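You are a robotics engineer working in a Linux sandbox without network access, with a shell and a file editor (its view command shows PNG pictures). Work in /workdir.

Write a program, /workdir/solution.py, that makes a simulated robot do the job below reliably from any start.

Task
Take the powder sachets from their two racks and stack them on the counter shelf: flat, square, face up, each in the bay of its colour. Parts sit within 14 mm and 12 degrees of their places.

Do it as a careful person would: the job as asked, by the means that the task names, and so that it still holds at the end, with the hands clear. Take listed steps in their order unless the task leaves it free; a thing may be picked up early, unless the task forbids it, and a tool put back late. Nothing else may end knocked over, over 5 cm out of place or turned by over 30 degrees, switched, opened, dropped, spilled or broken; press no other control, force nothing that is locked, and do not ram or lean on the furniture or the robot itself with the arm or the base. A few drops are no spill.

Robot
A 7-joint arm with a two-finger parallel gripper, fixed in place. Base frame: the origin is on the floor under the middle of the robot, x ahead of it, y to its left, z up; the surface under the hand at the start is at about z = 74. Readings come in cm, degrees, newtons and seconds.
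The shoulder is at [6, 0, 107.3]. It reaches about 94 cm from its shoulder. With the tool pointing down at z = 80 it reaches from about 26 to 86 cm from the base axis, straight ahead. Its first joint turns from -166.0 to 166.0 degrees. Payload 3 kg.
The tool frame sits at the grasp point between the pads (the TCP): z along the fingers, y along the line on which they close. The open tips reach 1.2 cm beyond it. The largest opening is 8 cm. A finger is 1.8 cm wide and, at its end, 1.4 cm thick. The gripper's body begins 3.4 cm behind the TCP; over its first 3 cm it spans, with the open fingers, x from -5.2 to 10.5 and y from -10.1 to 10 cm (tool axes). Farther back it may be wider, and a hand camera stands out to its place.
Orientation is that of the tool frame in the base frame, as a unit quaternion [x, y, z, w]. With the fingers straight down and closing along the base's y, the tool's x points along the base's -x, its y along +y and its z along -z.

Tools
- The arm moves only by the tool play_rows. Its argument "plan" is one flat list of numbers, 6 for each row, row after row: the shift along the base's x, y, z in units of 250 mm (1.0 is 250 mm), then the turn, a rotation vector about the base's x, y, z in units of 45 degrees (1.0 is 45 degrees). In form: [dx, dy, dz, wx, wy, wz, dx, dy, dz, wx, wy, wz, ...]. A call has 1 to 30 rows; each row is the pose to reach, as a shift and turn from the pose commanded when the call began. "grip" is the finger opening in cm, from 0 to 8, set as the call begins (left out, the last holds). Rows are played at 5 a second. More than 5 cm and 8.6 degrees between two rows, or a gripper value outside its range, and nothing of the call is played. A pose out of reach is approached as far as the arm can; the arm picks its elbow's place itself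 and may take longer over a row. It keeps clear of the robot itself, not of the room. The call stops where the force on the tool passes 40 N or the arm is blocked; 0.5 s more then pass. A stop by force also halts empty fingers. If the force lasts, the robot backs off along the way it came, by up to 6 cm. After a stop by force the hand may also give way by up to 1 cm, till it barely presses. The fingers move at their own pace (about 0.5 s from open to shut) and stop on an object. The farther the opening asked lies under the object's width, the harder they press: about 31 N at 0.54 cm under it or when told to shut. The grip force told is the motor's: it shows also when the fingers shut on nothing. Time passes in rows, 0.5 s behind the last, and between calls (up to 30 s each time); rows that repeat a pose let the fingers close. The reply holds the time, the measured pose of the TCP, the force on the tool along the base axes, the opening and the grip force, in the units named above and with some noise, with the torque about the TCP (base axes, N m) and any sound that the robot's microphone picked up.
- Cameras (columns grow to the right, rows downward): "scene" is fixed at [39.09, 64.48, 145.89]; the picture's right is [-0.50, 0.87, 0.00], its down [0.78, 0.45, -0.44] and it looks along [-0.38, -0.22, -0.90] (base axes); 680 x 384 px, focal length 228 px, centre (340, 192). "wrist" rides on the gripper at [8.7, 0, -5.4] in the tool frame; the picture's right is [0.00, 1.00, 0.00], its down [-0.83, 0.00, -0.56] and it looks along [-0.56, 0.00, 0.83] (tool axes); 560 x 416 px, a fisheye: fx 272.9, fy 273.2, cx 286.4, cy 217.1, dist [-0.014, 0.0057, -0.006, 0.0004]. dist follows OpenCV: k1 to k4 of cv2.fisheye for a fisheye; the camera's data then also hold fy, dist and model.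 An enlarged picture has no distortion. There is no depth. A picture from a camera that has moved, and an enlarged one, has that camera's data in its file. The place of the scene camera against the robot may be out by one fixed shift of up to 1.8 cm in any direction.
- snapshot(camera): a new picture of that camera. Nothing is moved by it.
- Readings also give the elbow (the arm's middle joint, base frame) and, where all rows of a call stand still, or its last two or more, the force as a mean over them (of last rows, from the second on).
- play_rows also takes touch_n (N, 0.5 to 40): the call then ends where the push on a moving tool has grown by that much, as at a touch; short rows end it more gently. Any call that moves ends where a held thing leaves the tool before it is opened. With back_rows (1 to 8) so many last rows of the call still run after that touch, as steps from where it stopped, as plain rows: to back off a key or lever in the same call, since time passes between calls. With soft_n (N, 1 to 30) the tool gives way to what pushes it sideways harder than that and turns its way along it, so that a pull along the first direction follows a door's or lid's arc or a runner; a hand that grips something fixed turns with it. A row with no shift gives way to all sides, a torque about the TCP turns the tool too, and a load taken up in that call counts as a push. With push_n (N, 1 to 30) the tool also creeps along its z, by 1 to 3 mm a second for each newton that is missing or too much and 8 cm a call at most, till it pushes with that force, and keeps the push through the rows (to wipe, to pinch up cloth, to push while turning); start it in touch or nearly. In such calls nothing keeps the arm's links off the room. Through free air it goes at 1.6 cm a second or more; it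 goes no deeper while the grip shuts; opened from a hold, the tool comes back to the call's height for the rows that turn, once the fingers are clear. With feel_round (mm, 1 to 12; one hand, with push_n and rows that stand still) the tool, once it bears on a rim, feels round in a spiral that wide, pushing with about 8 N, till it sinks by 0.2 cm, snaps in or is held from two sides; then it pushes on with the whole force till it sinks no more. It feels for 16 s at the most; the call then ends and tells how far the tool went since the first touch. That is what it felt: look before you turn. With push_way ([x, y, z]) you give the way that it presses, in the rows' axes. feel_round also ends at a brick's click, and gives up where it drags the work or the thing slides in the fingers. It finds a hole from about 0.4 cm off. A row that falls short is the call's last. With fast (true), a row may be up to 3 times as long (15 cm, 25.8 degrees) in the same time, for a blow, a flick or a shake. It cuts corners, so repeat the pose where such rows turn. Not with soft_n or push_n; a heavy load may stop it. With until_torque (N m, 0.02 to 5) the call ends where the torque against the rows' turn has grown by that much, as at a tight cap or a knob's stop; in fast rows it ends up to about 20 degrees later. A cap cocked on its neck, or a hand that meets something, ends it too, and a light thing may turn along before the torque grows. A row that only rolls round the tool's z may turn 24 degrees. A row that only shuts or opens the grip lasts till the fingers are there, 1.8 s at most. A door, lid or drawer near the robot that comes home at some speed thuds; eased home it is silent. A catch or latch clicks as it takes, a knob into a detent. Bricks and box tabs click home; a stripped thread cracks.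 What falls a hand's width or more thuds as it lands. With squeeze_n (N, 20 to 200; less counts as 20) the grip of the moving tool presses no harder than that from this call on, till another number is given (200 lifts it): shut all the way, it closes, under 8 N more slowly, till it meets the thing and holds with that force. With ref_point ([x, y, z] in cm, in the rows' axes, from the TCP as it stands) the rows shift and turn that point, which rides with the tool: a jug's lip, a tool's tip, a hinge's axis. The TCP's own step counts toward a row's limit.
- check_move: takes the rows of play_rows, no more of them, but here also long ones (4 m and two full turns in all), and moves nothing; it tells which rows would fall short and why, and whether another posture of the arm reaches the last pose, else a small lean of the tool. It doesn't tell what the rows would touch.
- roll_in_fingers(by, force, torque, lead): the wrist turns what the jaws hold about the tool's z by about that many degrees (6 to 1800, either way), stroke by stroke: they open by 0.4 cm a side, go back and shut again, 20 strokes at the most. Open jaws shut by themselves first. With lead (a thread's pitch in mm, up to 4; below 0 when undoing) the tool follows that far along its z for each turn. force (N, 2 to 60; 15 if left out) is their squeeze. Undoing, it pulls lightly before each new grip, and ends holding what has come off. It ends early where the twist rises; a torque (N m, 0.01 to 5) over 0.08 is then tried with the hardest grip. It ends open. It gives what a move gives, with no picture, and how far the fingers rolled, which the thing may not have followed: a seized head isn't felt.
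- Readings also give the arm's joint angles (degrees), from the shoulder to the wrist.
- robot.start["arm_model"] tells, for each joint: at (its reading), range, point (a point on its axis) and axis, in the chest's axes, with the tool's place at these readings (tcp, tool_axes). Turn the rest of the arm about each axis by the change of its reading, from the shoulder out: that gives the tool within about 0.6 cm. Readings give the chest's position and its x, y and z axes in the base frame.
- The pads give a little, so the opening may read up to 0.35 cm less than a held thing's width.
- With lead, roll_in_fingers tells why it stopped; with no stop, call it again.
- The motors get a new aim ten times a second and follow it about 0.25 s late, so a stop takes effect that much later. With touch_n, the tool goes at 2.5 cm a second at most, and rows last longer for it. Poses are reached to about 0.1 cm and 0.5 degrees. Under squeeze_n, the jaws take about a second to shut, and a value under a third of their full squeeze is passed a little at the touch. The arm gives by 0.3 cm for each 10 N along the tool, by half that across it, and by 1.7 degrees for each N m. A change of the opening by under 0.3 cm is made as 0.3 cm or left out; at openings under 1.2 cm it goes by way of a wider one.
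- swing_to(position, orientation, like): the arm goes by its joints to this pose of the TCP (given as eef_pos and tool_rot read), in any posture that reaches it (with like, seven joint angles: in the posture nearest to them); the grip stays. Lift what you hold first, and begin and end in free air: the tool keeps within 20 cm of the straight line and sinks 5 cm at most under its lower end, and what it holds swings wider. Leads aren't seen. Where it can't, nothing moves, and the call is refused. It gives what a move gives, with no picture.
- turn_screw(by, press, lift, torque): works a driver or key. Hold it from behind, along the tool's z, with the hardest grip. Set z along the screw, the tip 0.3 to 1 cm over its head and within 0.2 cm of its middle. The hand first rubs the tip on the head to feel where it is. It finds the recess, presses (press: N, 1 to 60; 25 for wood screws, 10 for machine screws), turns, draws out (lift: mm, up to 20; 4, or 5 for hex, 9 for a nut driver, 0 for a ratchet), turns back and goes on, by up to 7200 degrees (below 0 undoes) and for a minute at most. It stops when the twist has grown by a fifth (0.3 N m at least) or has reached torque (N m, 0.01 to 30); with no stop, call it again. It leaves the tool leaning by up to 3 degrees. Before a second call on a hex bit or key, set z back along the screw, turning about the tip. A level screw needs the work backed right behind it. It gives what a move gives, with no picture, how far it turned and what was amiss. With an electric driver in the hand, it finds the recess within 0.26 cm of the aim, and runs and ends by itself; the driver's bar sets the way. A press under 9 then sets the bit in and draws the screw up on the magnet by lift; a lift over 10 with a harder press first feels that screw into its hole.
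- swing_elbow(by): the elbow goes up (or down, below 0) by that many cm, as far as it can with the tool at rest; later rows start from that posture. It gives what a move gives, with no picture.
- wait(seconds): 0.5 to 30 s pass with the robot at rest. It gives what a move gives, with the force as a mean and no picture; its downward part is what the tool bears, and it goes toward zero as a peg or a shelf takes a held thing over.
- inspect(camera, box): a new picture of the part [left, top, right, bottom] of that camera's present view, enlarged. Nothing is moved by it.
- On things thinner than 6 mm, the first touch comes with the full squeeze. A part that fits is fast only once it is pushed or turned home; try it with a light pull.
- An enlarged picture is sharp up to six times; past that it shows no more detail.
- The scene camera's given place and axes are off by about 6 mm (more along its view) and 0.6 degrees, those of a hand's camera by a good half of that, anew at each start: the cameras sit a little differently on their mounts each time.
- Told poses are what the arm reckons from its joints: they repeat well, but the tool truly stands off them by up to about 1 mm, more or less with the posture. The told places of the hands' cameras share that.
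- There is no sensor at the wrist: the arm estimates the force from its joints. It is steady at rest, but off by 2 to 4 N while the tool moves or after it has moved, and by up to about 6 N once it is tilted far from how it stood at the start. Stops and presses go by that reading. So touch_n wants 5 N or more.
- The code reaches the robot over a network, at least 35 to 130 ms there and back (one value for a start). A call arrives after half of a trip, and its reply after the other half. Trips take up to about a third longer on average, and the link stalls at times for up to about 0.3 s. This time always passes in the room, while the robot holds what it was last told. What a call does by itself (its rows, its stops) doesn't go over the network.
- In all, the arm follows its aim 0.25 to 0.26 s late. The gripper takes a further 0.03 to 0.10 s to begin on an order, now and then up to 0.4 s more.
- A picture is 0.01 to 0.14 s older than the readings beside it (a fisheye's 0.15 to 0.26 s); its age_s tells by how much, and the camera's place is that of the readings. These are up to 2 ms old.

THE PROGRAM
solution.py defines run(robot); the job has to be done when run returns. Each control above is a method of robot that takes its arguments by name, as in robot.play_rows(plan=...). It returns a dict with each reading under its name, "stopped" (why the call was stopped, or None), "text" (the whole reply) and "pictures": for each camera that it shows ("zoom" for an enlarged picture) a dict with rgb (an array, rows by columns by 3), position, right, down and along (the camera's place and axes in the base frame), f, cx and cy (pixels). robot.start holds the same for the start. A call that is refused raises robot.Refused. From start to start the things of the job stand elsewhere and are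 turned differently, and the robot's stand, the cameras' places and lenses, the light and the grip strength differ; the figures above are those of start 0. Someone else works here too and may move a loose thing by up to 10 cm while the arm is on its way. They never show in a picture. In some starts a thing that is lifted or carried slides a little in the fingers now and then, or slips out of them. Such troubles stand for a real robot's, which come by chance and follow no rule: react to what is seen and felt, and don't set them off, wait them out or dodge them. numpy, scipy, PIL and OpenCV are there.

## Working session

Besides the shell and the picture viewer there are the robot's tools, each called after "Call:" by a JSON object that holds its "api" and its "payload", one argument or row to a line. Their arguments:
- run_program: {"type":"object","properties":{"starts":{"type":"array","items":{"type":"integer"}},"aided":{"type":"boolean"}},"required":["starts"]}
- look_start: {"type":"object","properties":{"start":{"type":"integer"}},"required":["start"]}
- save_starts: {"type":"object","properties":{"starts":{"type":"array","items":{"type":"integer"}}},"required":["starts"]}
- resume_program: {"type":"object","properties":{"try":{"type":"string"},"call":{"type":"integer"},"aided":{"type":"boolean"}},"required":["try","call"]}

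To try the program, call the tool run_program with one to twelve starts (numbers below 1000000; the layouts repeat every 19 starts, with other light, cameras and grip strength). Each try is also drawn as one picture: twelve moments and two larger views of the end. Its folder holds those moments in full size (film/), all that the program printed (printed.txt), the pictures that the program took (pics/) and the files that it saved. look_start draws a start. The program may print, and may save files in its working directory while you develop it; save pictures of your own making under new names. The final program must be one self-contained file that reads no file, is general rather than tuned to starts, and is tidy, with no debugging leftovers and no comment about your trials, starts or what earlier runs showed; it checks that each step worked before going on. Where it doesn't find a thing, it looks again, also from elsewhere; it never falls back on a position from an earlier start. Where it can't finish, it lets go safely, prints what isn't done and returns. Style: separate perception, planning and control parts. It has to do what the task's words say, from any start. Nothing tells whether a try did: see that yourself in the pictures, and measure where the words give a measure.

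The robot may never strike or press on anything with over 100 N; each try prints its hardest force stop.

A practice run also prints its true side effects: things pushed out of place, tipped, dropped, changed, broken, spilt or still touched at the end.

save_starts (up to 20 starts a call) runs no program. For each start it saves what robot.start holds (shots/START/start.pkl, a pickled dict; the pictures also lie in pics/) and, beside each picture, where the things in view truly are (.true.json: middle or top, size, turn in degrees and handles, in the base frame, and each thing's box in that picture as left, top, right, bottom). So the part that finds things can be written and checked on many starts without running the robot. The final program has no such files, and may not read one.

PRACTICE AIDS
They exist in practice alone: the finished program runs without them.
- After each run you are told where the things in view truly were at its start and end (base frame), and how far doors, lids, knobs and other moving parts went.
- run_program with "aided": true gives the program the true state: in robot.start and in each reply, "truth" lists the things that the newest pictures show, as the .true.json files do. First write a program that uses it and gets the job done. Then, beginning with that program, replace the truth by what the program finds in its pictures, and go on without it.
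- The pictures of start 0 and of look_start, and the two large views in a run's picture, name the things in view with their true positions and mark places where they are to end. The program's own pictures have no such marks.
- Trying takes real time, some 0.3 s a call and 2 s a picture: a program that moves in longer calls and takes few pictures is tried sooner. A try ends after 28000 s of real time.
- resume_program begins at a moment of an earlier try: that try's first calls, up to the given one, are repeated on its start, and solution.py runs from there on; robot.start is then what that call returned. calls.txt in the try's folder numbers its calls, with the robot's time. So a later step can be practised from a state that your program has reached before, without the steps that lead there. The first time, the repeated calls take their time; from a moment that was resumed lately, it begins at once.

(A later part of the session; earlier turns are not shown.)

View /tmp/a.png

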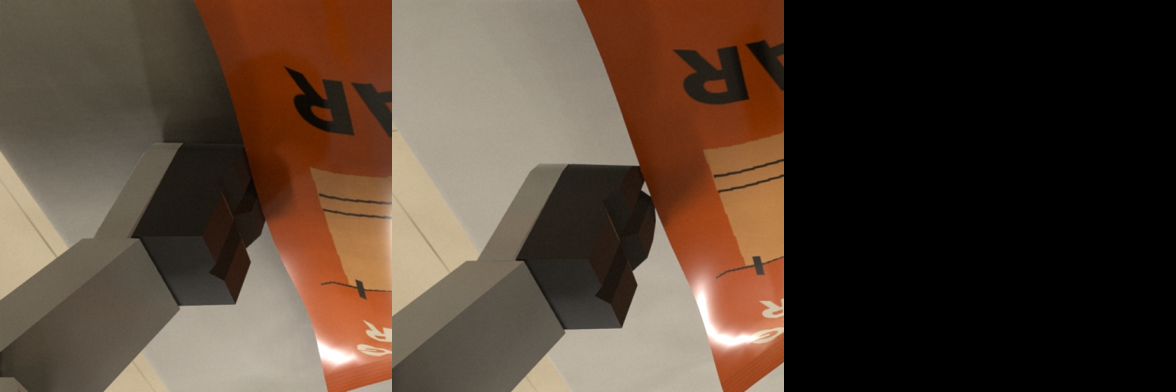

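```bash
cd /workdir; wc -l src/*; cat src/00_head.py src/10_shapes.py
```

```text
   17 src/00_head.py
  275 src/10_shapes.py
  231 src/20_view.py
  116 src/30_read.py
   95 src/35_stray.py
  335 src/40_plan.py
   96 src/50_control.py
  432 src/60_job.py
 1597 total
"""Stack the powder sachets from their two racks in the bays of the counter shelf.

A sachet is wider than the gripper opens, so it is pinched by its faces at the
top edge, stood on its lower edge beside one wall of its bay, and then tipped
over with a finger under it until it lies face up.

Parts: shapes, perception, planning, control, the job.  Units: cm, degrees, N.
"""
from dataclasses import dataclass, field, replace
from itertools import chain, product, takewhile

import cv2
import numpy as np
from scipy.ndimage import map_coordinates, uniform_filter1d
from scipy.optimize import least_squares
from scipy.spatial.transform import Rotation

# =============================================================================
# Shapes
# =============================================================================

TABLE = 74.0
UP = np.array([0.0, 0.0, 1.0])
BOTH = np.array([-1.0, 1.0])
COLOURS = ("orange", "purple", "green")
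SIDES = {1: "left", -1: "right"}

LENGTH, WIDTH, THICK = 15.5, 9.6, 1.4           # a sachet: x along it, y toward its name band
BEVEL = 2.3                                     # over which it thins out toward a short edge
BAND_HALF, BAND_NEAR, BAND_FAR = 6.8, 1.8, 4.15
LAYER = 1.45                                    # what each sachet adds to a stack

SLOTS, PITCH, SLOT_WIDTH = 9, 3.5, 1.7          # a rack: x runs along its slots' row
RACK_HALF, BLOCK_HALF = 16.3, 8.15
RACK_FLOOR, RACK_TOP = 74.5, 79.5
SACHET_TOP = RACK_FLOOR + WIDTH

BAYS, BAY_PITCH, WALL = 3, 12.0, 0.6            # the shelf: x runs from lip to back wall
BAY_DEEP, BAY_WIDE = 8.6, 5.7                   # half the inside of a bay
SHELF_FLOOR, LIP_TOP, WALL_TOP, BACK_TOP = 74.8, 76.5, 84.3, 85.0
WALL_KNEE = 1.7                                 # where the dividers' slope ends
LABEL_HALF, LABEL_LOW, LABEL_HIGH = 4.5, 81.0, 84.0

PALM, TIP = 3.4, 1.2                            # the hand's body behind, its tips beyond the TCP
FINGER_HALF, FINGER_THICK = 0.9, 1.4
PINCH = 2.0                                     # how far under a sachet's top edge the TCP takes it


def turn(axis, degrees):
    return Rotation.from_rotvec(np.radians(degrees) * np.asarray(axis, float)).as_matrix()


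def wrap(degrees):
    return (degrees + 180.0) % 360.0 - 180.0


def angle_of(cosine):
    return np.degrees(np.arccos(np.clip(cosine, -1, 1)))


def apart(pose, other):
    """Whether two poses on the table (x, y, yaw) differ by more than the errors of seeing them."""
    return np.hypot(*(pose - other)[:2]) > 1.5 or abs(wrap(pose[2] - other[2])) > 4.0


@dataclass
class Frame:
    """A place and its axes (columns) in the base frame."""
    origin: np.ndarray
    axes: np.ndarray

    @staticmethod
    def on_table(pose):
        """The frame of a thing that stands at (x, y, yaw); heights stay absolute."""
        return Frame(np.array([pose[0], pose[1], 0.0]), turn(UP, pose[2]))

    def to_base(self, points):
        return np.asarray(points, float) @ self.axes.T + self.origin

    def to_local(self, points):
        return (np.asarray(points, float) - self.origin) @ self.axes

    def place(self, solids):
        """Solids given in this frame, in the base frame."""
        normals = [solid[:, :3] @ self.axes.T for solid in solids]
        return [np.c_[normal, solid[:, 3] + normal @ self.origin] for normal, solid in zip(normals, solids)]

    def shifted(self, shift):
        return Frame(self.origin + shift, self.axes)

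    def turn_to(self, other):
        return Rotation.from_matrix(other.axes @ self.axes.T).as_rotvec(degrees=True)

    def toward(self, other, share):
        """The frame at that share of the straight way to the other."""
        return Frame(self.origin + share * (other.origin - self.origin), turn(self.turn_to(other), share) @ self.axes)


def box(x, y, z):
    """A solid as six half-spaces (normal, offset), from its three ranges."""
    return np.array([[-1, 0, 0, -min(x)], [1, 0, 0, max(x)], [0, -1, 0, -min(y)],
                     [0, 1, 0, max(y)], [0, 0, -1, -min(z)], [0, 0, 1, max(z)]], float)


def grid(*ranges):
    return np.stack(np.meshgrid(*ranges, indexing="ij"), -1)


def along_edges(edges, spacing):
    """Sample points on line segments, with the direction of the segment at each."""
    points, tangents = [], []
    for a, b in np.array(edges, float):
        length = np.linalg.norm(b - a)
        count = max(2, int(length / spacing))
        points.append(a + np.outer((np.arange(count) + 0.5) / count, b - a))
        tangents.append(np.tile((b - a) / length, (count, 1)))
    return np.vstack(points), np.vstack(tangents)


@dataclass
class Sachet:
    colour: str
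    facing: int         # its printed face looks along (+1) or against (-1) the rack's x


UNREAD = Sachet("unread", 0)


@dataclass
class Rack:
    pose: np.ndarray    # x, y, yaw
    side: int           # left (+1) or right (-1) of the shelf
    slots: list = field(default_factory=lambda: [UNREAD] * SLOTS)
    drawn: float = 0.0  # how far the robot has drawn it in
    BRIGHT_TOPS, LEAST_OUTLINE = False, 0.4
    PERIOD = (PITCH, 0.0, 0.0)

    def __str__(self):
        return f"the {SIDES[self.side]} rack"

    def filled(self):
        return [slot for slot, sachet in enumerate(self.slots) if sachet]

    def known(self):
        return [slot for slot in self.filled() if self.slots[slot] is not UNREAD]

    @staticmethod
    def slot_x(slot):
        return (slot - (SLOTS - 1) / 2) * PITCH

    @staticmethod
    def tints():
        """The range of its colours' distances from the table's grey."""
        return 0.25, np.inf

    def blocks(self):
        sides = [self.slot_x(k) + s * SLOT_WIDTH / 2 for k in range(SLOTS) for s in (-1, 1)]
        return np.reshape([-RACK_HALF] + sides + [RACK_HALF], (-1, 2))

    def solids(self):
        solids = [box(x, (-BLOCK_HALF, BLOCK_HALF), (TABLE, RACK_TOP)) for x in self.blocks()]
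        solids.append(box((-RACK_HALF, RACK_HALF), (-BLOCK_HALF, BLOCK_HALF), (TABLE, RACK_FLOOR)))
        return solids + [self.content(slot) for slot in self.filled()]

    def content(self, slot):
        return box(self.slot_x(slot) + 0.5 * BOTH, LENGTH / 2 * BOTH, (RACK_FLOOR, SACHET_TOP))

    def patches(self, colour):
        """The solids that show that colour's hue, and how strongly."""
        wood = [(box(RACK_HALF * BOTH, BLOCK_HALF * BOTH, (TABLE, RACK_TOP)), 0.35 * (colour == "orange"))]
        return wood + [(self.content(slot), 0.5) for slot in self.filled() if self.slots[slot].colour == colour]

    def edges(self):
        y, z = BLOCK_HALF, RACK_TOP
        sides = [((x, -y, z), (x, y, z)) for x in self.blocks().ravel()]
        ends = [((a + 0.2, s * y, z), (b - 0.2, s * y, z)) for a, b in self.blocks() for s in (-1, 1)]
        feet = [((-RACK_HALF, s * y, TABLE), (RACK_HALF, s * y, TABLE)) for s in (-1, 1)]
        return along_edges(sides + ends + ends + feet, 0.8)

    def outline(self):
        corners = list(grid((-RACK_HALF, RACK_HALF), (-BLOCK_HALF, BLOCK_HALF), (TABLE, RACK_TOP)).reshape(-1, 3))
        corners += [(self.slot_x(k), s * LENGTH / 2, SACHET_TOP) for k in self.filled() for s in (-1, 1)]
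        return np.array(corners)


@dataclass
class Shelf:
    pose: np.ndarray
    colours: list = field(default_factory=list)
    counts: list = field(default_factory=lambda: [0] * BAYS)
    BRIGHT_TOPS, LEAST_OUTLINE = True, 0.15
    PERIOD = (0.0, BAY_PITCH, 0.0)

    def __str__(self):
        return "the shelf"

    @staticmethod
    def bay_y(bay):
        return (1 - bay) * BAY_PITCH

    @staticmethod
    def bay_at(y):
        return int(np.clip(np.rint(1 - y / BAY_PITCH), 0, BAYS - 1))

    def tints(self):
        return 0.06, np.inf if any(self.counts) else 0.3

    def level(self, bay):
        return SHELF_FLOOR + LAYER * self.counts[bay]

    def solids(self):
        deep, wide = BAY_DEEP + WALL, 1.5 * BAY_PITCH + WALL / 2
        solids = [box((-deep, deep), (-wide, wide), (TABLE, SHELF_FLOOR)),
                  box((-deep, -BAY_DEEP), (-wide, wide), (TABLE, LIP_TOP)),
                  box((BAY_DEEP, deep), (-wide, wide), (TABLE, BACK_TOP))]
        slope = np.array([LIP_TOP - WALL_TOP, 0, WALL_KNEE + BAY_DEEP])
        slope /= np.linalg.norm(slope)
        for y in BAY_PITCH * np.arange(-1.5, 2):
            divider = box((-BAY_DEEP, BAY_DEEP), (y - WALL / 2, y + WALL / 2), (TABLE, WALL_TOP))
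            solids.append(np.vstack([divider, np.append(slope, slope @ (WALL_KNEE, 0, WALL_TOP))]))
        return solids + [self.stack(bay) for bay in range(BAYS)]

    def stack(self, bay):
        return box(8.2 * BOTH, self.bay_y(bay) + 5.3 * BOTH, (TABLE, self.level(bay)))

    def patches(self, colour):
        """The solids that show that colour's hue, and how strongly."""
        bay = self.colours.index(colour)
        y = self.bay_y(bay)
        label = box((BAY_DEEP, BAY_DEEP + WALL), y + LABEL_HALF * BOTH, (LABEL_LOW, LABEL_HIGH))
        band = box(BAND_HALF * BOTH, (y + BAND_NEAR - 0.6, y + BAND_FAR - 0.6), (TABLE, self.level(bay)))
        return [(label, 1.0)] + ([(self.stack(bay), 0.65), (band, 0.1)] if self.counts[bay] else [])

    def edges(self):
        """The rims of the walls' tops, each running with its top on the left."""
        deep, wide = BAY_DEEP + WALL, 1.5 * BAY_PITCH + WALL / 2
        edges = [((x, -s * wide, z), (x, s * wide, z)) for x, z, s in
                 ((-deep, LIP_TOP, -1), (-BAY_DEEP, LIP_TOP, 1), (BAY_DEEP, BACK_TOP, -1), (deep, BACK_TOP, 1))]
        for y in BAY_PITCH * np.arange(-1.5, 2):
            for s in (-1, 1):
                side = y - s * WALL / 2
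                line = [(-BAY_DEEP, side, LIP_TOP), (WALL_KNEE, side, WALL_TOP), (BAY_DEEP, side, WALL_TOP)][::s]
                edges += [line[:2], line[1:]]
        return along_edges(edges, 0.7)

    def outline(self):
        deep, wide = BAY_DEEP + WALL, 1.5 * BAY_PITCH + WALL / 2
        profile = ((-deep, TABLE), (-deep, LIP_TOP), (WALL_KNEE, WALL_TOP), (deep, BACK_TOP), (deep, TABLE))
        return np.array([(x, y, z) for x, z in profile for y in (-wide, wide)])


@dataclass
class Beyond:
    """Room behind the shelf or outside a rack, where other things may stand."""
    pose: np.ndarray
    solid: np.ndarray

    @staticmethod
    def all_round(shelf, racks):
        slope = np.array([-0.77, 0.0, 0.64])
        behind = np.vstack([box((0, 60), 60 * BOTH, (TABLE, 101)), np.append(slope, slope @ (14, 0, TABLE))])
        outside = [Beyond(rack.pose, box(40 * BOTH, (12 * rack.side, 60 * rack.side), (TABLE, 98))) for rack in racks]
        return [Beyond(shelf.pose, behind), *outside]

    def solids(self):
        return [self.solid]

    @staticmethod
    def patches(colour):
        return []


@dataclass
class Hold:
    """How a sachet sits in the fingers."""
    face: int               # its printed face looks along (+1) or against (-1) the tool's y
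    span: float = WIDTH     # from the held edge to the far one
    depth: float = PINCH    # of the TCP under the held edge
    offset: float = 0.0     # of its middle along the tool's x


def solids_of(things):
    return [solid for thing in things for solid in Frame.on_table(thing.pose).place(thing.solids())]


def hand_solids(opening):
    """The hand as its own camera sees it, in the tool frame."""
    fingers = [box((-1.3, 1.3), (s * (opening / 2 - 0.2), s * (opening / 2 + 3.0)), (-4, TIP + 0.2)) for s in (-1, 1)]
    return fingers + [box((-3.2, 3.2), (-11, 11), (-12, -PALM + 0.3))]
```

```bash
cd /workdir; cat src/20_view.py src/30_read.py
```

```text
# =============================================================================
# Perception
# =============================================================================

SURE = 0.55     # the support from which a fitted pose is believed


def first_hit(eye, points, solids):
    """The share of the way from the eye to each of the points that is free of the convex solids."""
    rays = points - eye
    free = np.ones(rays.shape[:-1])
    for solid in solids:
        room = solid[:, 3] - 0.04 - solid[:, :3] @ eye
        rate = rays @ solid[:, :3].T
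        rate[np.abs(rate) < 1e-9] = 1e-9
        cut = room / rate
        enter = np.where(rate < 0, cut, 0).max(-1).clip(0)
        free = np.where(enter < np.where(rate > 0, cut, 1).min(-1), np.minimum(free, enter), free)
    return free


class View:
    """A picture of the hand camera.  `mount` is the camera's error: turn (rad) and shift."""

    def __init__(self, picture, tool, hand, mount):
        self.rgb = np.asarray(picture["rgb"], np.float32)
        self.log = np.log(cv2.GaussianBlur(self.rgb, (0, 0), 0.8) + 12.0)
        self.focal = np.array([picture["f"], picture.get("fy", picture["f"])])
        self.centre = np.array([picture["cx"], picture["cy"]])
        self.dist = picture["dist"]
        self.told = Frame(np.array(picture["position"], float),
                          np.array([picture["right"], picture["down"], picture["along"]], float).T)
        self.tool, self.hand = tool, hand
        chroma = -np.diff(self.log, axis=-1)
        plain = chroma[(np.abs(chroma - (0.06, 0.15)) < 0.25).all(-1) & (self.rgb.min(-1) > 40)]
        self.grey = np.percentile(plain, 25, axis=0) if len(plain) > 1000 else np.array([0.05, 0.1])
        self.remount(mount)

    def remount(self, mount):
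        self.camera = Frame(self.told.to_base(mount[3:]), self.told.axes @ Rotation.from_rotvec(mount[:3]).as_matrix())

    def project(self, points):
        local = self.camera.to_local(points)
        radius = np.hypot(local[..., 0], local[..., 1]) + 1e-9
        angle = np.arctan2(radius, local[..., 2])
        bent = angle * np.polyval([*self.dist[::-1], 1.0], np.minimum(angle, 1.3) ** 2)
        return self.centre + self.focal * local[..., :2] * (bent / radius)[..., None]

    def sees(self, points, things=()):
        """Which points are inside the picture and not behind the hand or one of the things."""
        pixels = self.project(points)
        seen = (pixels > 3).all(-1) & (pixels < np.array(self.rgb.shape[1::-1]) - 4).all(-1)
        seen &= np.linalg.norm((pixels - self.centre) / self.focal, axis=-1) < 1.0
        seen[seen] = first_hit(self.camera.origin, points[seen], self.tool.place(self.hand) + solids_of(things)) == 1
        return seen

    @staticmethod
    def read(image, pixels):
        where = [pixels[..., 1], pixels[..., 0]]
        return np.stack([map_coordinates(image[..., c], where, order=1, mode="nearest") for c in range(3)], -1)

    def colours(self, points):
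        """Brightness (a logarithm) and chroma (red to green, green to blue, against grey) at the points."""
        log = self.read(self.log, self.project(points))
        return log.max(-1), -np.diff(log, axis=-1) - self.grey


class EdgeMatch:
    """The edge strength across each visible edge point of a thing, at its assumed pose."""
    STEP = 0.5

    def __init__(self, view, thing, others, reach):
        frame = Frame.on_table(thing.pose)
        local, tangents = thing.edges()
        seen = view.sees(frame.to_base(local), [thing, *others])
        self.view, self.local = view, local[seen]
        points = frame.to_base(self.local)
        self.pixels = view.project(points)
        along = view.project(frame.to_base(self.local + 0.05 * tangents[seen])) - self.pixels
        along /= np.linalg.norm(along, axis=1, keepdims=True) + 1e-9
        self.normals = along[:, ::-1] * (1, -1)
        self.slopes = np.stack([(self.offsets(thing.pose + step) / 0.02) for step in 0.02 * np.eye(3)], -1)
        span = np.abs(self.slopes) @ reach
        self.half = int((min(span.max(initial=0), 60) + 6) / self.STEP)
        across = self.STEP * np.arange(-self.half, self.half + 1)
        line = self.pixels[:, None] + across[:, None] * self.normals[:, None]
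        colour = np.mean([view.read(view.log, line + k * along[:, None]) for k in (-2, 0, 2)], 0)
        gradient = np.gradient(colour, self.STEP, axis=1)
        self.strength = np.linalg.norm(gradient, axis=-1)
        if thing.BRIGHT_TOPS:
            self.strength *= gradient.sum(-1) > -0.3 * self.strength

    def offsets(self, pose):
        """How far the edges move in the picture, across themselves, if the thing is at `pose`."""
        moved = self.view.project(Frame.on_table(pose).to_base(self.local))
        return ((moved - self.pixels) * self.normals).sum(-1)

    def best_shift(self, reach):
        """The change of pose, within reach, that lays the most edges onto edges of the picture."""
        capped = self.strength / (self.strength + 0.06)
        sharp = capped - uniform_filter1d(capped, 17, axis=1)
        shifts = grid(*[np.arange(-r, r + 1e-6, s) for r, s in zip(reach, (0.15, 0.15, 0.6))]).reshape(-1, 3)
        score = np.zeros(len(shifts))
        for profile, slope in zip(sharp, self.slopes):
            index = np.rint(shifts @ slope / self.STEP).astype(int) + self.half
            score += profile[np.clip(index, 0, 2 * self.half)]
        return shifts[score.argmax()]

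    def lock(self, window):
        """Take for each point the strongest edge within `window` pixels."""
        width = int(window / self.STEP)
        part = self.strength[:, self.half - width:self.half + width + 1]
        best = part.argmax(1)
        inner = np.clip(best, 1, 2 * width - 1)
        left, peak, right = (part[np.arange(len(part)), inner + k] for k in (-1, 0, 1))
        fine = 0.5 * (right - left) / np.maximum(2 * peak - left - right, 1e-6)
        self.found = (inner - width + np.clip(fine, -1, 1)) * self.STEP
        self.weight = (best == inner) * (peak > 0.02) * peak / (peak + 0.05)
        return self

    def misfit(self, pose):
        return self.weight * (self.offsets(pose) - self.found)

    def support(self, pose):
        """The share of the edge points that have an edge of the picture right under them."""
        hits = (self.weight > 0) & (np.abs(self.offsets(pose) - self.found) < 1.0)
        return hits.sum() / max(len(hits), 80)


def fit_edges(view, thing, others):
    """Move the thing's pose onto its edges in the picture; gives the support for the new pose."""
    reach = (1.5, 1.5, 4.2)
    thing.pose = thing.pose + EdgeMatch(view, thing, others, reach).best_shift(reach)
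    for window in (3.0, 2.5):
        match, prior = EdgeMatch(view, thing, others, np.zeros(3)).lock(window), thing.pose
        thing.pose = least_squares(lambda pose: np.append(match.misfit(pose), pose - prior), prior,
                                   loss="cauchy", f_scale=0.4, diff_step=1e-6).x
    return match.support(thing.pose)


def calibrate(views, shelf):
    """Find the hand camera's mounting error, and the shelf's pose, from views all round it."""
    spread = np.array([0.006] * 3 + [0.3] * 3)
    guess = np.append(np.zeros(6), shelf.pose)

    def misfit(values):
        for view in views:
            view.remount(values[:6])
        return np.concatenate([match.misfit(values[6:]) for match in matches] + [values[:6] / spread])

    for reach, window in ((1.5, 5.5), (0.9, 5.5), (0.6, 4.0), (0, 4.0), (0, 2.5), (0, 2.5)):
        matches = []
        for view in views:
            shelf.pose = guess[6:]
            if reach:
                within = reach * np.array([1.0, 1.0, 2.0])
                shelf.pose = shelf.pose + EdgeMatch(view, shelf, (), within).best_shift(within)
            matches.append(EdgeMatch(view, shelf, (), np.zeros(3)).lock(window))
        guess = least_squares(misfit, guess, loss="soft_l1", f_scale=0.4, x_scale=np.append(spread, (1, 1, 3))).x
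        misfit(guess)
    shelf.pose = guess[6:]
    return guess[:6], min(match.support(shelf.pose) for match in matches)


def silhouette(view, thing):
    """The thing's outline, cast from the camera onto the level of the racks' tops."""
    rays = Frame.on_table(thing.pose).to_base(thing.outline()) - view.camera.origin
    cast = view.camera.origin + rays * (RACK_TOP - view.camera.origin[2]) / rays[:, 2:]
    return cv2.convexHull(cast[:, :2].astype(np.float32))[:, 0]


def outline_matches(view, thing, others, radius, yaws):
    """Poses near the thing's at which its outline encloses tint and is ringed by grey, best first."""
    cell, span = 0.5, 30.0
    steps = np.arange(-radius - span, radius + span + cell / 2, cell)
    points = grid(thing.pose[0] + steps, thing.pose[1] + steps, [RACK_TOP])[:, :, 0]
    tint = np.linalg.norm(view.colours(points)[1], axis=-1)
    least, most = thing.tints()
    evidence = np.clip(np.minimum(2 * (tint / least - 1), 4 * (1 - tint / most)), -1, 1) * view.sees(points)
    evidence = np.ascontiguousarray(evidence.T, np.float32)
    for other in others:
        cv2.fillConvexPoly(evidence, np.int32(np.rint((silhouette(view, other) - points[0, 0, :2]) / cell)), 0.0)
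    found = []
    for yaw in yaws:
        inside = np.zeros((int(2 * span / cell) + 1,) * 2, np.float32)
        outline = silhouette(view, replace(thing, pose=np.append(thing.pose[:2], yaw)))
        cv2.fillConvexPoly(inside, np.int32(np.rint((outline - thing.pose[:2] + span) / cell)), 1.0)
        ring = cv2.dilate(inside, np.ones((7, 7))) - inside
        score = cv2.matchTemplate(evidence, inside / inside.sum() - 0.5 * ring / ring.sum(), cv2.TM_CCORR)
        for _ in range(3):
            _, best, _, where = cv2.minMaxLoc(score)
            found.append((best, np.append(thing.pose[:2] + np.array(where) * cell - radius, yaw)))
            cv2.circle(score, where, int(12 / cell), -9.0, -1)
    return sorted(found, key=lambda match: -match[0])


def best_fit(view, thing, others, poses):
    """Fit the thing's edges from each of the poses; gives the support and pose of the fit whose outline matches too."""
    found = [(0.0, 0.0, thing.pose)]
    for pose in poses:
        guess = replace(thing, pose=pose)
        support = fit_edges(view, guess, others)
        outline = outline_matches(view, guess, others, 0.0, guess.pose[2:])[0][0]
        if outline > thing.LEAST_OUTLINE:
            found.append((support + outline, support, guess.pose))
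    return max(found, key=lambda match: match[0])[1:]


def search(view, thing, others, radius, swing):
    """Look for the thing within `radius` and `swing` of its pose; gives the support and the pose found."""
    seeds, poses = [], []
    for score, pose in outline_matches(view, thing, others, radius, thing.pose[2] + np.arange(-swing, swing + 1, 5.0)):
        if score > 0.3 and all(np.hypot(*(pose - old)[:2]) > 8 or abs(pose[2] - old[2]) > 20 for old in seeds):
            seeds.append(pose)
    for pose in seeds[:4]:
        for near in (6.0, 2.0):
            yaws = pose[2] + near * np.arange(-2, 2.1, 0.4)
            pose = outline_matches(view, replace(thing, pose=pose), others, near, yaws)[0][1]
        poses += [pose + k * turn(UP, pose[2]) @ thing.PERIOD for k in (-1, 0, 1)]
    return best_fit(view, thing, others, poses)


def track(view, thing, others):
    """The pose of a thing that was seen before, or None if the view doesn't show it plainly."""
    outlined = outline_matches(view, thing, others, 11.0, thing.pose[2:])[0][1]
    support, pose = best_fit(view, thing, others, [thing.pose, outlined])
    if support < SURE or apart(pose, thing.pose):
        support, pose = search(view, thing, others, 13.0, 35.0)
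    return pose if support > SURE else None


HUES = np.array([(0.693, 0.721), (0.668, -0.744), (-0.164, 0.986)])     # of COLOURS, as directions of chroma


def colour_votes(view, points):
    """For each colour, the share of the points that clearly have its hue."""
    chroma = view.colours(points.reshape(-1, 3))[1]
    along = chroma @ HUES.T
    clear = along.max(1) > 0.35
    return np.bincount(along.argmax(1)[clear], minlength=len(COLOURS)) / max(len(chroma), 1)


def lettering(view, points, seen):
    """The contrast along rows of points 1 mm apart: high on the name band, low on a sachet's back."""
    brightness = view.read(view.log, view.project(points)).mean(-1)
    detail = brightness - uniform_filter1d(brightness, 21, axis=-1)
    return np.sqrt(np.mean(detail[seen] ** 2))


def read_bays(view, shelf):
    """The colour of each bay's label, or None unless all three are plain to see."""
    colours = []
    for bay in range(BAYS):
        label = grid([BAY_DEEP], shelf.bay_y(bay) + np.linspace(-0.8, 0.8, 15) * LABEL_HALF,
                     np.linspace(LABEL_LOW + 0.6, LABEL_HIGH - 0.6, 4))
        votes = colour_votes(view, Frame.on_table(shelf.pose).to_base(label))
        colours.append(COLOURS[votes.argmax()] if votes.max() > 0.6 else None)
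    return colours if set(colours) == set(COLOURS) else None


def read_slot(view, rack, slot):
    """Votes for the colour of the sachet in the slot, and a vote (-1 to 1) for its facing."""
    frame, x = Frame.on_table(rack.pose), rack.slot_x(slot)
    aside = frame.to_local(view.camera.origin)[0] - x
    top = grid([x], np.arange(-7.4, 7.5, 0.2), SACHET_TOP - np.arange(0, 0.35, 0.1))
    ends = grid([x], np.outer([-1, 1], np.arange(6.6, 7.6, 0.15)).ravel(), SACHET_TOP - np.arange(0.2, 2, 0.15))
    seams = frame.to_base(np.vstack([top.reshape(-1, 3), ends.reshape(-1, 3)]))
    votes = colour_votes(view, seams[view.sees(seams)])
    band = grid([x + 0.52 * np.sign(aside)], np.arange(-4.5, 4.5, 0.1), SACHET_TOP - np.arange(1.3, 2.8, 0.15))
    band = frame.to_base(band[0].swapaxes(0, 1))
    seen = view.sees(band, [rack])
    if abs(aside) < 5 or seen.mean() < 0.8:
        return votes, 0.0
    return votes, np.sign(aside) * np.clip((lettering(view, band, seen) - 0.085) / 0.03, -1, 1)


def read_slots(view, rack):
    return [read_slot(view, rack, slot) for slot in range(SLOTS)]


def judge_slots(readings):
    """What each slot holds, by the votes of several views; UNREAD where they don't make it plain."""
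    sachets = []
    for slot in zip(*readings):
        votes, facing = (np.sum(column, 0) for column in zip(*slot))
        plain = abs(facing) > 0.8 and np.diff(np.sort(votes))[-1] > 0.65
        sachets.append(Sachet(COLOURS[votes.argmax()], int(np.sign(facing))) if plain else UNREAD)
    return sachets


def slot_filled(view, rack, slot):
    """Whether a slot, seen from above, shows the print and folds of a sachet rather than bare wood."""
    frame = Frame.on_table(rack.pose)
    side = np.sign(frame.to_local(view.camera.origin)[1])
    strip = grid(rack.slot_x(slot) + np.arange(-0.7, 0.71, 0.1), side * np.arange(-2.5, 6.5, 0.1), [SACHET_TOP - 2])
    log = view.read(view.log, view.project(frame.to_base(strip[:, :, 0])))
    detail = np.sqrt(np.mean((log - uniform_filter1d(log, 31, axis=1)) ** 2, axis=(1, 2)))
    return detail.max() + np.sqrt(np.diff(log, axis=-1).var(1).sum(-1)).max() > 0.23


def pinched_right(view, colour):
    """Whether the fingers are on a seam of that colour, with the rack's side where it should be from there."""
    seam = view.tool.to_base(grid(np.arange(3.5, 7, 0.05), np.arange(-0.25, 0.26, 0.05), [-PINCH]))
    side = grid(BLOCK_HALF + np.array([-1.0, 1.0]), [-2, -1.75, -1.5, 1.5, 1.75, 2], [view.tool.origin[2] - RACK_TOP])
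    wood, counter = np.linalg.norm(view.colours(view.tool.to_base(side[:, :, 0]))[1], axis=-1).mean(1)
    return colour_votes(view, seam)[COLOURS.index(colour)] > 0.08 and wood > counter + 0.1


def match_band(views, shelf, bay, level):
    """How well, and at which pose in the bay, the colourless name band of a sachet lying on `level` fits."""
    cell, slack = 0.1, 30
    xs, ys = (cell * np.arange(-half - slack, half + slack + 1) for half in np.rint([LENGTH, WIDTH] / np.array(2 * cell)))
    x, y = np.meshgrid(np.abs(xs[slack:-slack]), ys[slack:-slack], indexing="ij")
    band = (x < BAND_HALF) & (y > BAND_NEAR) & (y < BAND_FAR)
    ring = (x < BAND_HALF + 0.6) & (y > BAND_NEAR - 0.5) & (y < BAND_FAR + 0.4) & ~band
    weight = np.where(x > BAND_HALF - 0.6, 3.0, 1.0)
    pattern = weight * ring / weight[ring].sum() - weight * band / weight[band].sum()
    points = grid(xs, ys, [level + 0.75 * THICK])[:, :, 0]
    hue, found = HUES[COLOURS.index(shelf.colours[bay])], []
    for yaw in np.add.outer((0, 180), np.arange(-15, 15.1, 1.5)).ravel():
        in_bay = Frame.on_table(shelf.pose).to_base(Frame.on_table((0, shelf.bay_y(bay), yaw)).to_base(points))
        tint = np.mean([np.clip(4 * view.colours(in_bay)[1] @ hue - 0.8, 0, 1) for view in views], 0)
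        score = cv2.matchTemplate(np.float32(tint), np.float32(pattern), cv2.TM_CCORR)
        shift = cell * (np.array(np.unravel_index(score.argmax(), score.shape)) - slack)
        found.append((score.max(), np.append(turn(UP, yaw)[:2, :2] @ shift, wrap(2 * yaw) / 2)))
    return max(found, key=lambda match: match[0])


def read_top(view, shelf, bay):
    """The pose in its bay of the top sachet, or None unless it has the bay's colour and lies flat and face up."""
    level = shelf.level(bay) - LAYER
    score, pose = match_band([view], shelf, bay, level)
    raised = match_band([view], shelf, bay, level + 2 * LAYER)[0]
    return pose if score > max(0.55, raised) else None


def stack_grown(views, shelf, bay):
    """Whether one more sachet than counted lies face up in a bay, by the parallax between opposite views."""
    counted, grown = (match_band(views, shelf, bay, shelf.level(bay) - k * LAYER)[0] for k in (1.4, 0.4))
    return grown > max(0.55, counted)


def floor_bare(view, shelf, bay):
    floor = grid(np.arange(-7, 7.1, 0.5), shelf.bay_y(bay) + np.arange(-4.5, 4.6, 0.5), [SHELF_FLOOR])
    return colour_votes(view, Frame.on_table(shelf.pose).to_base(floor)).sum() < 0.04
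```

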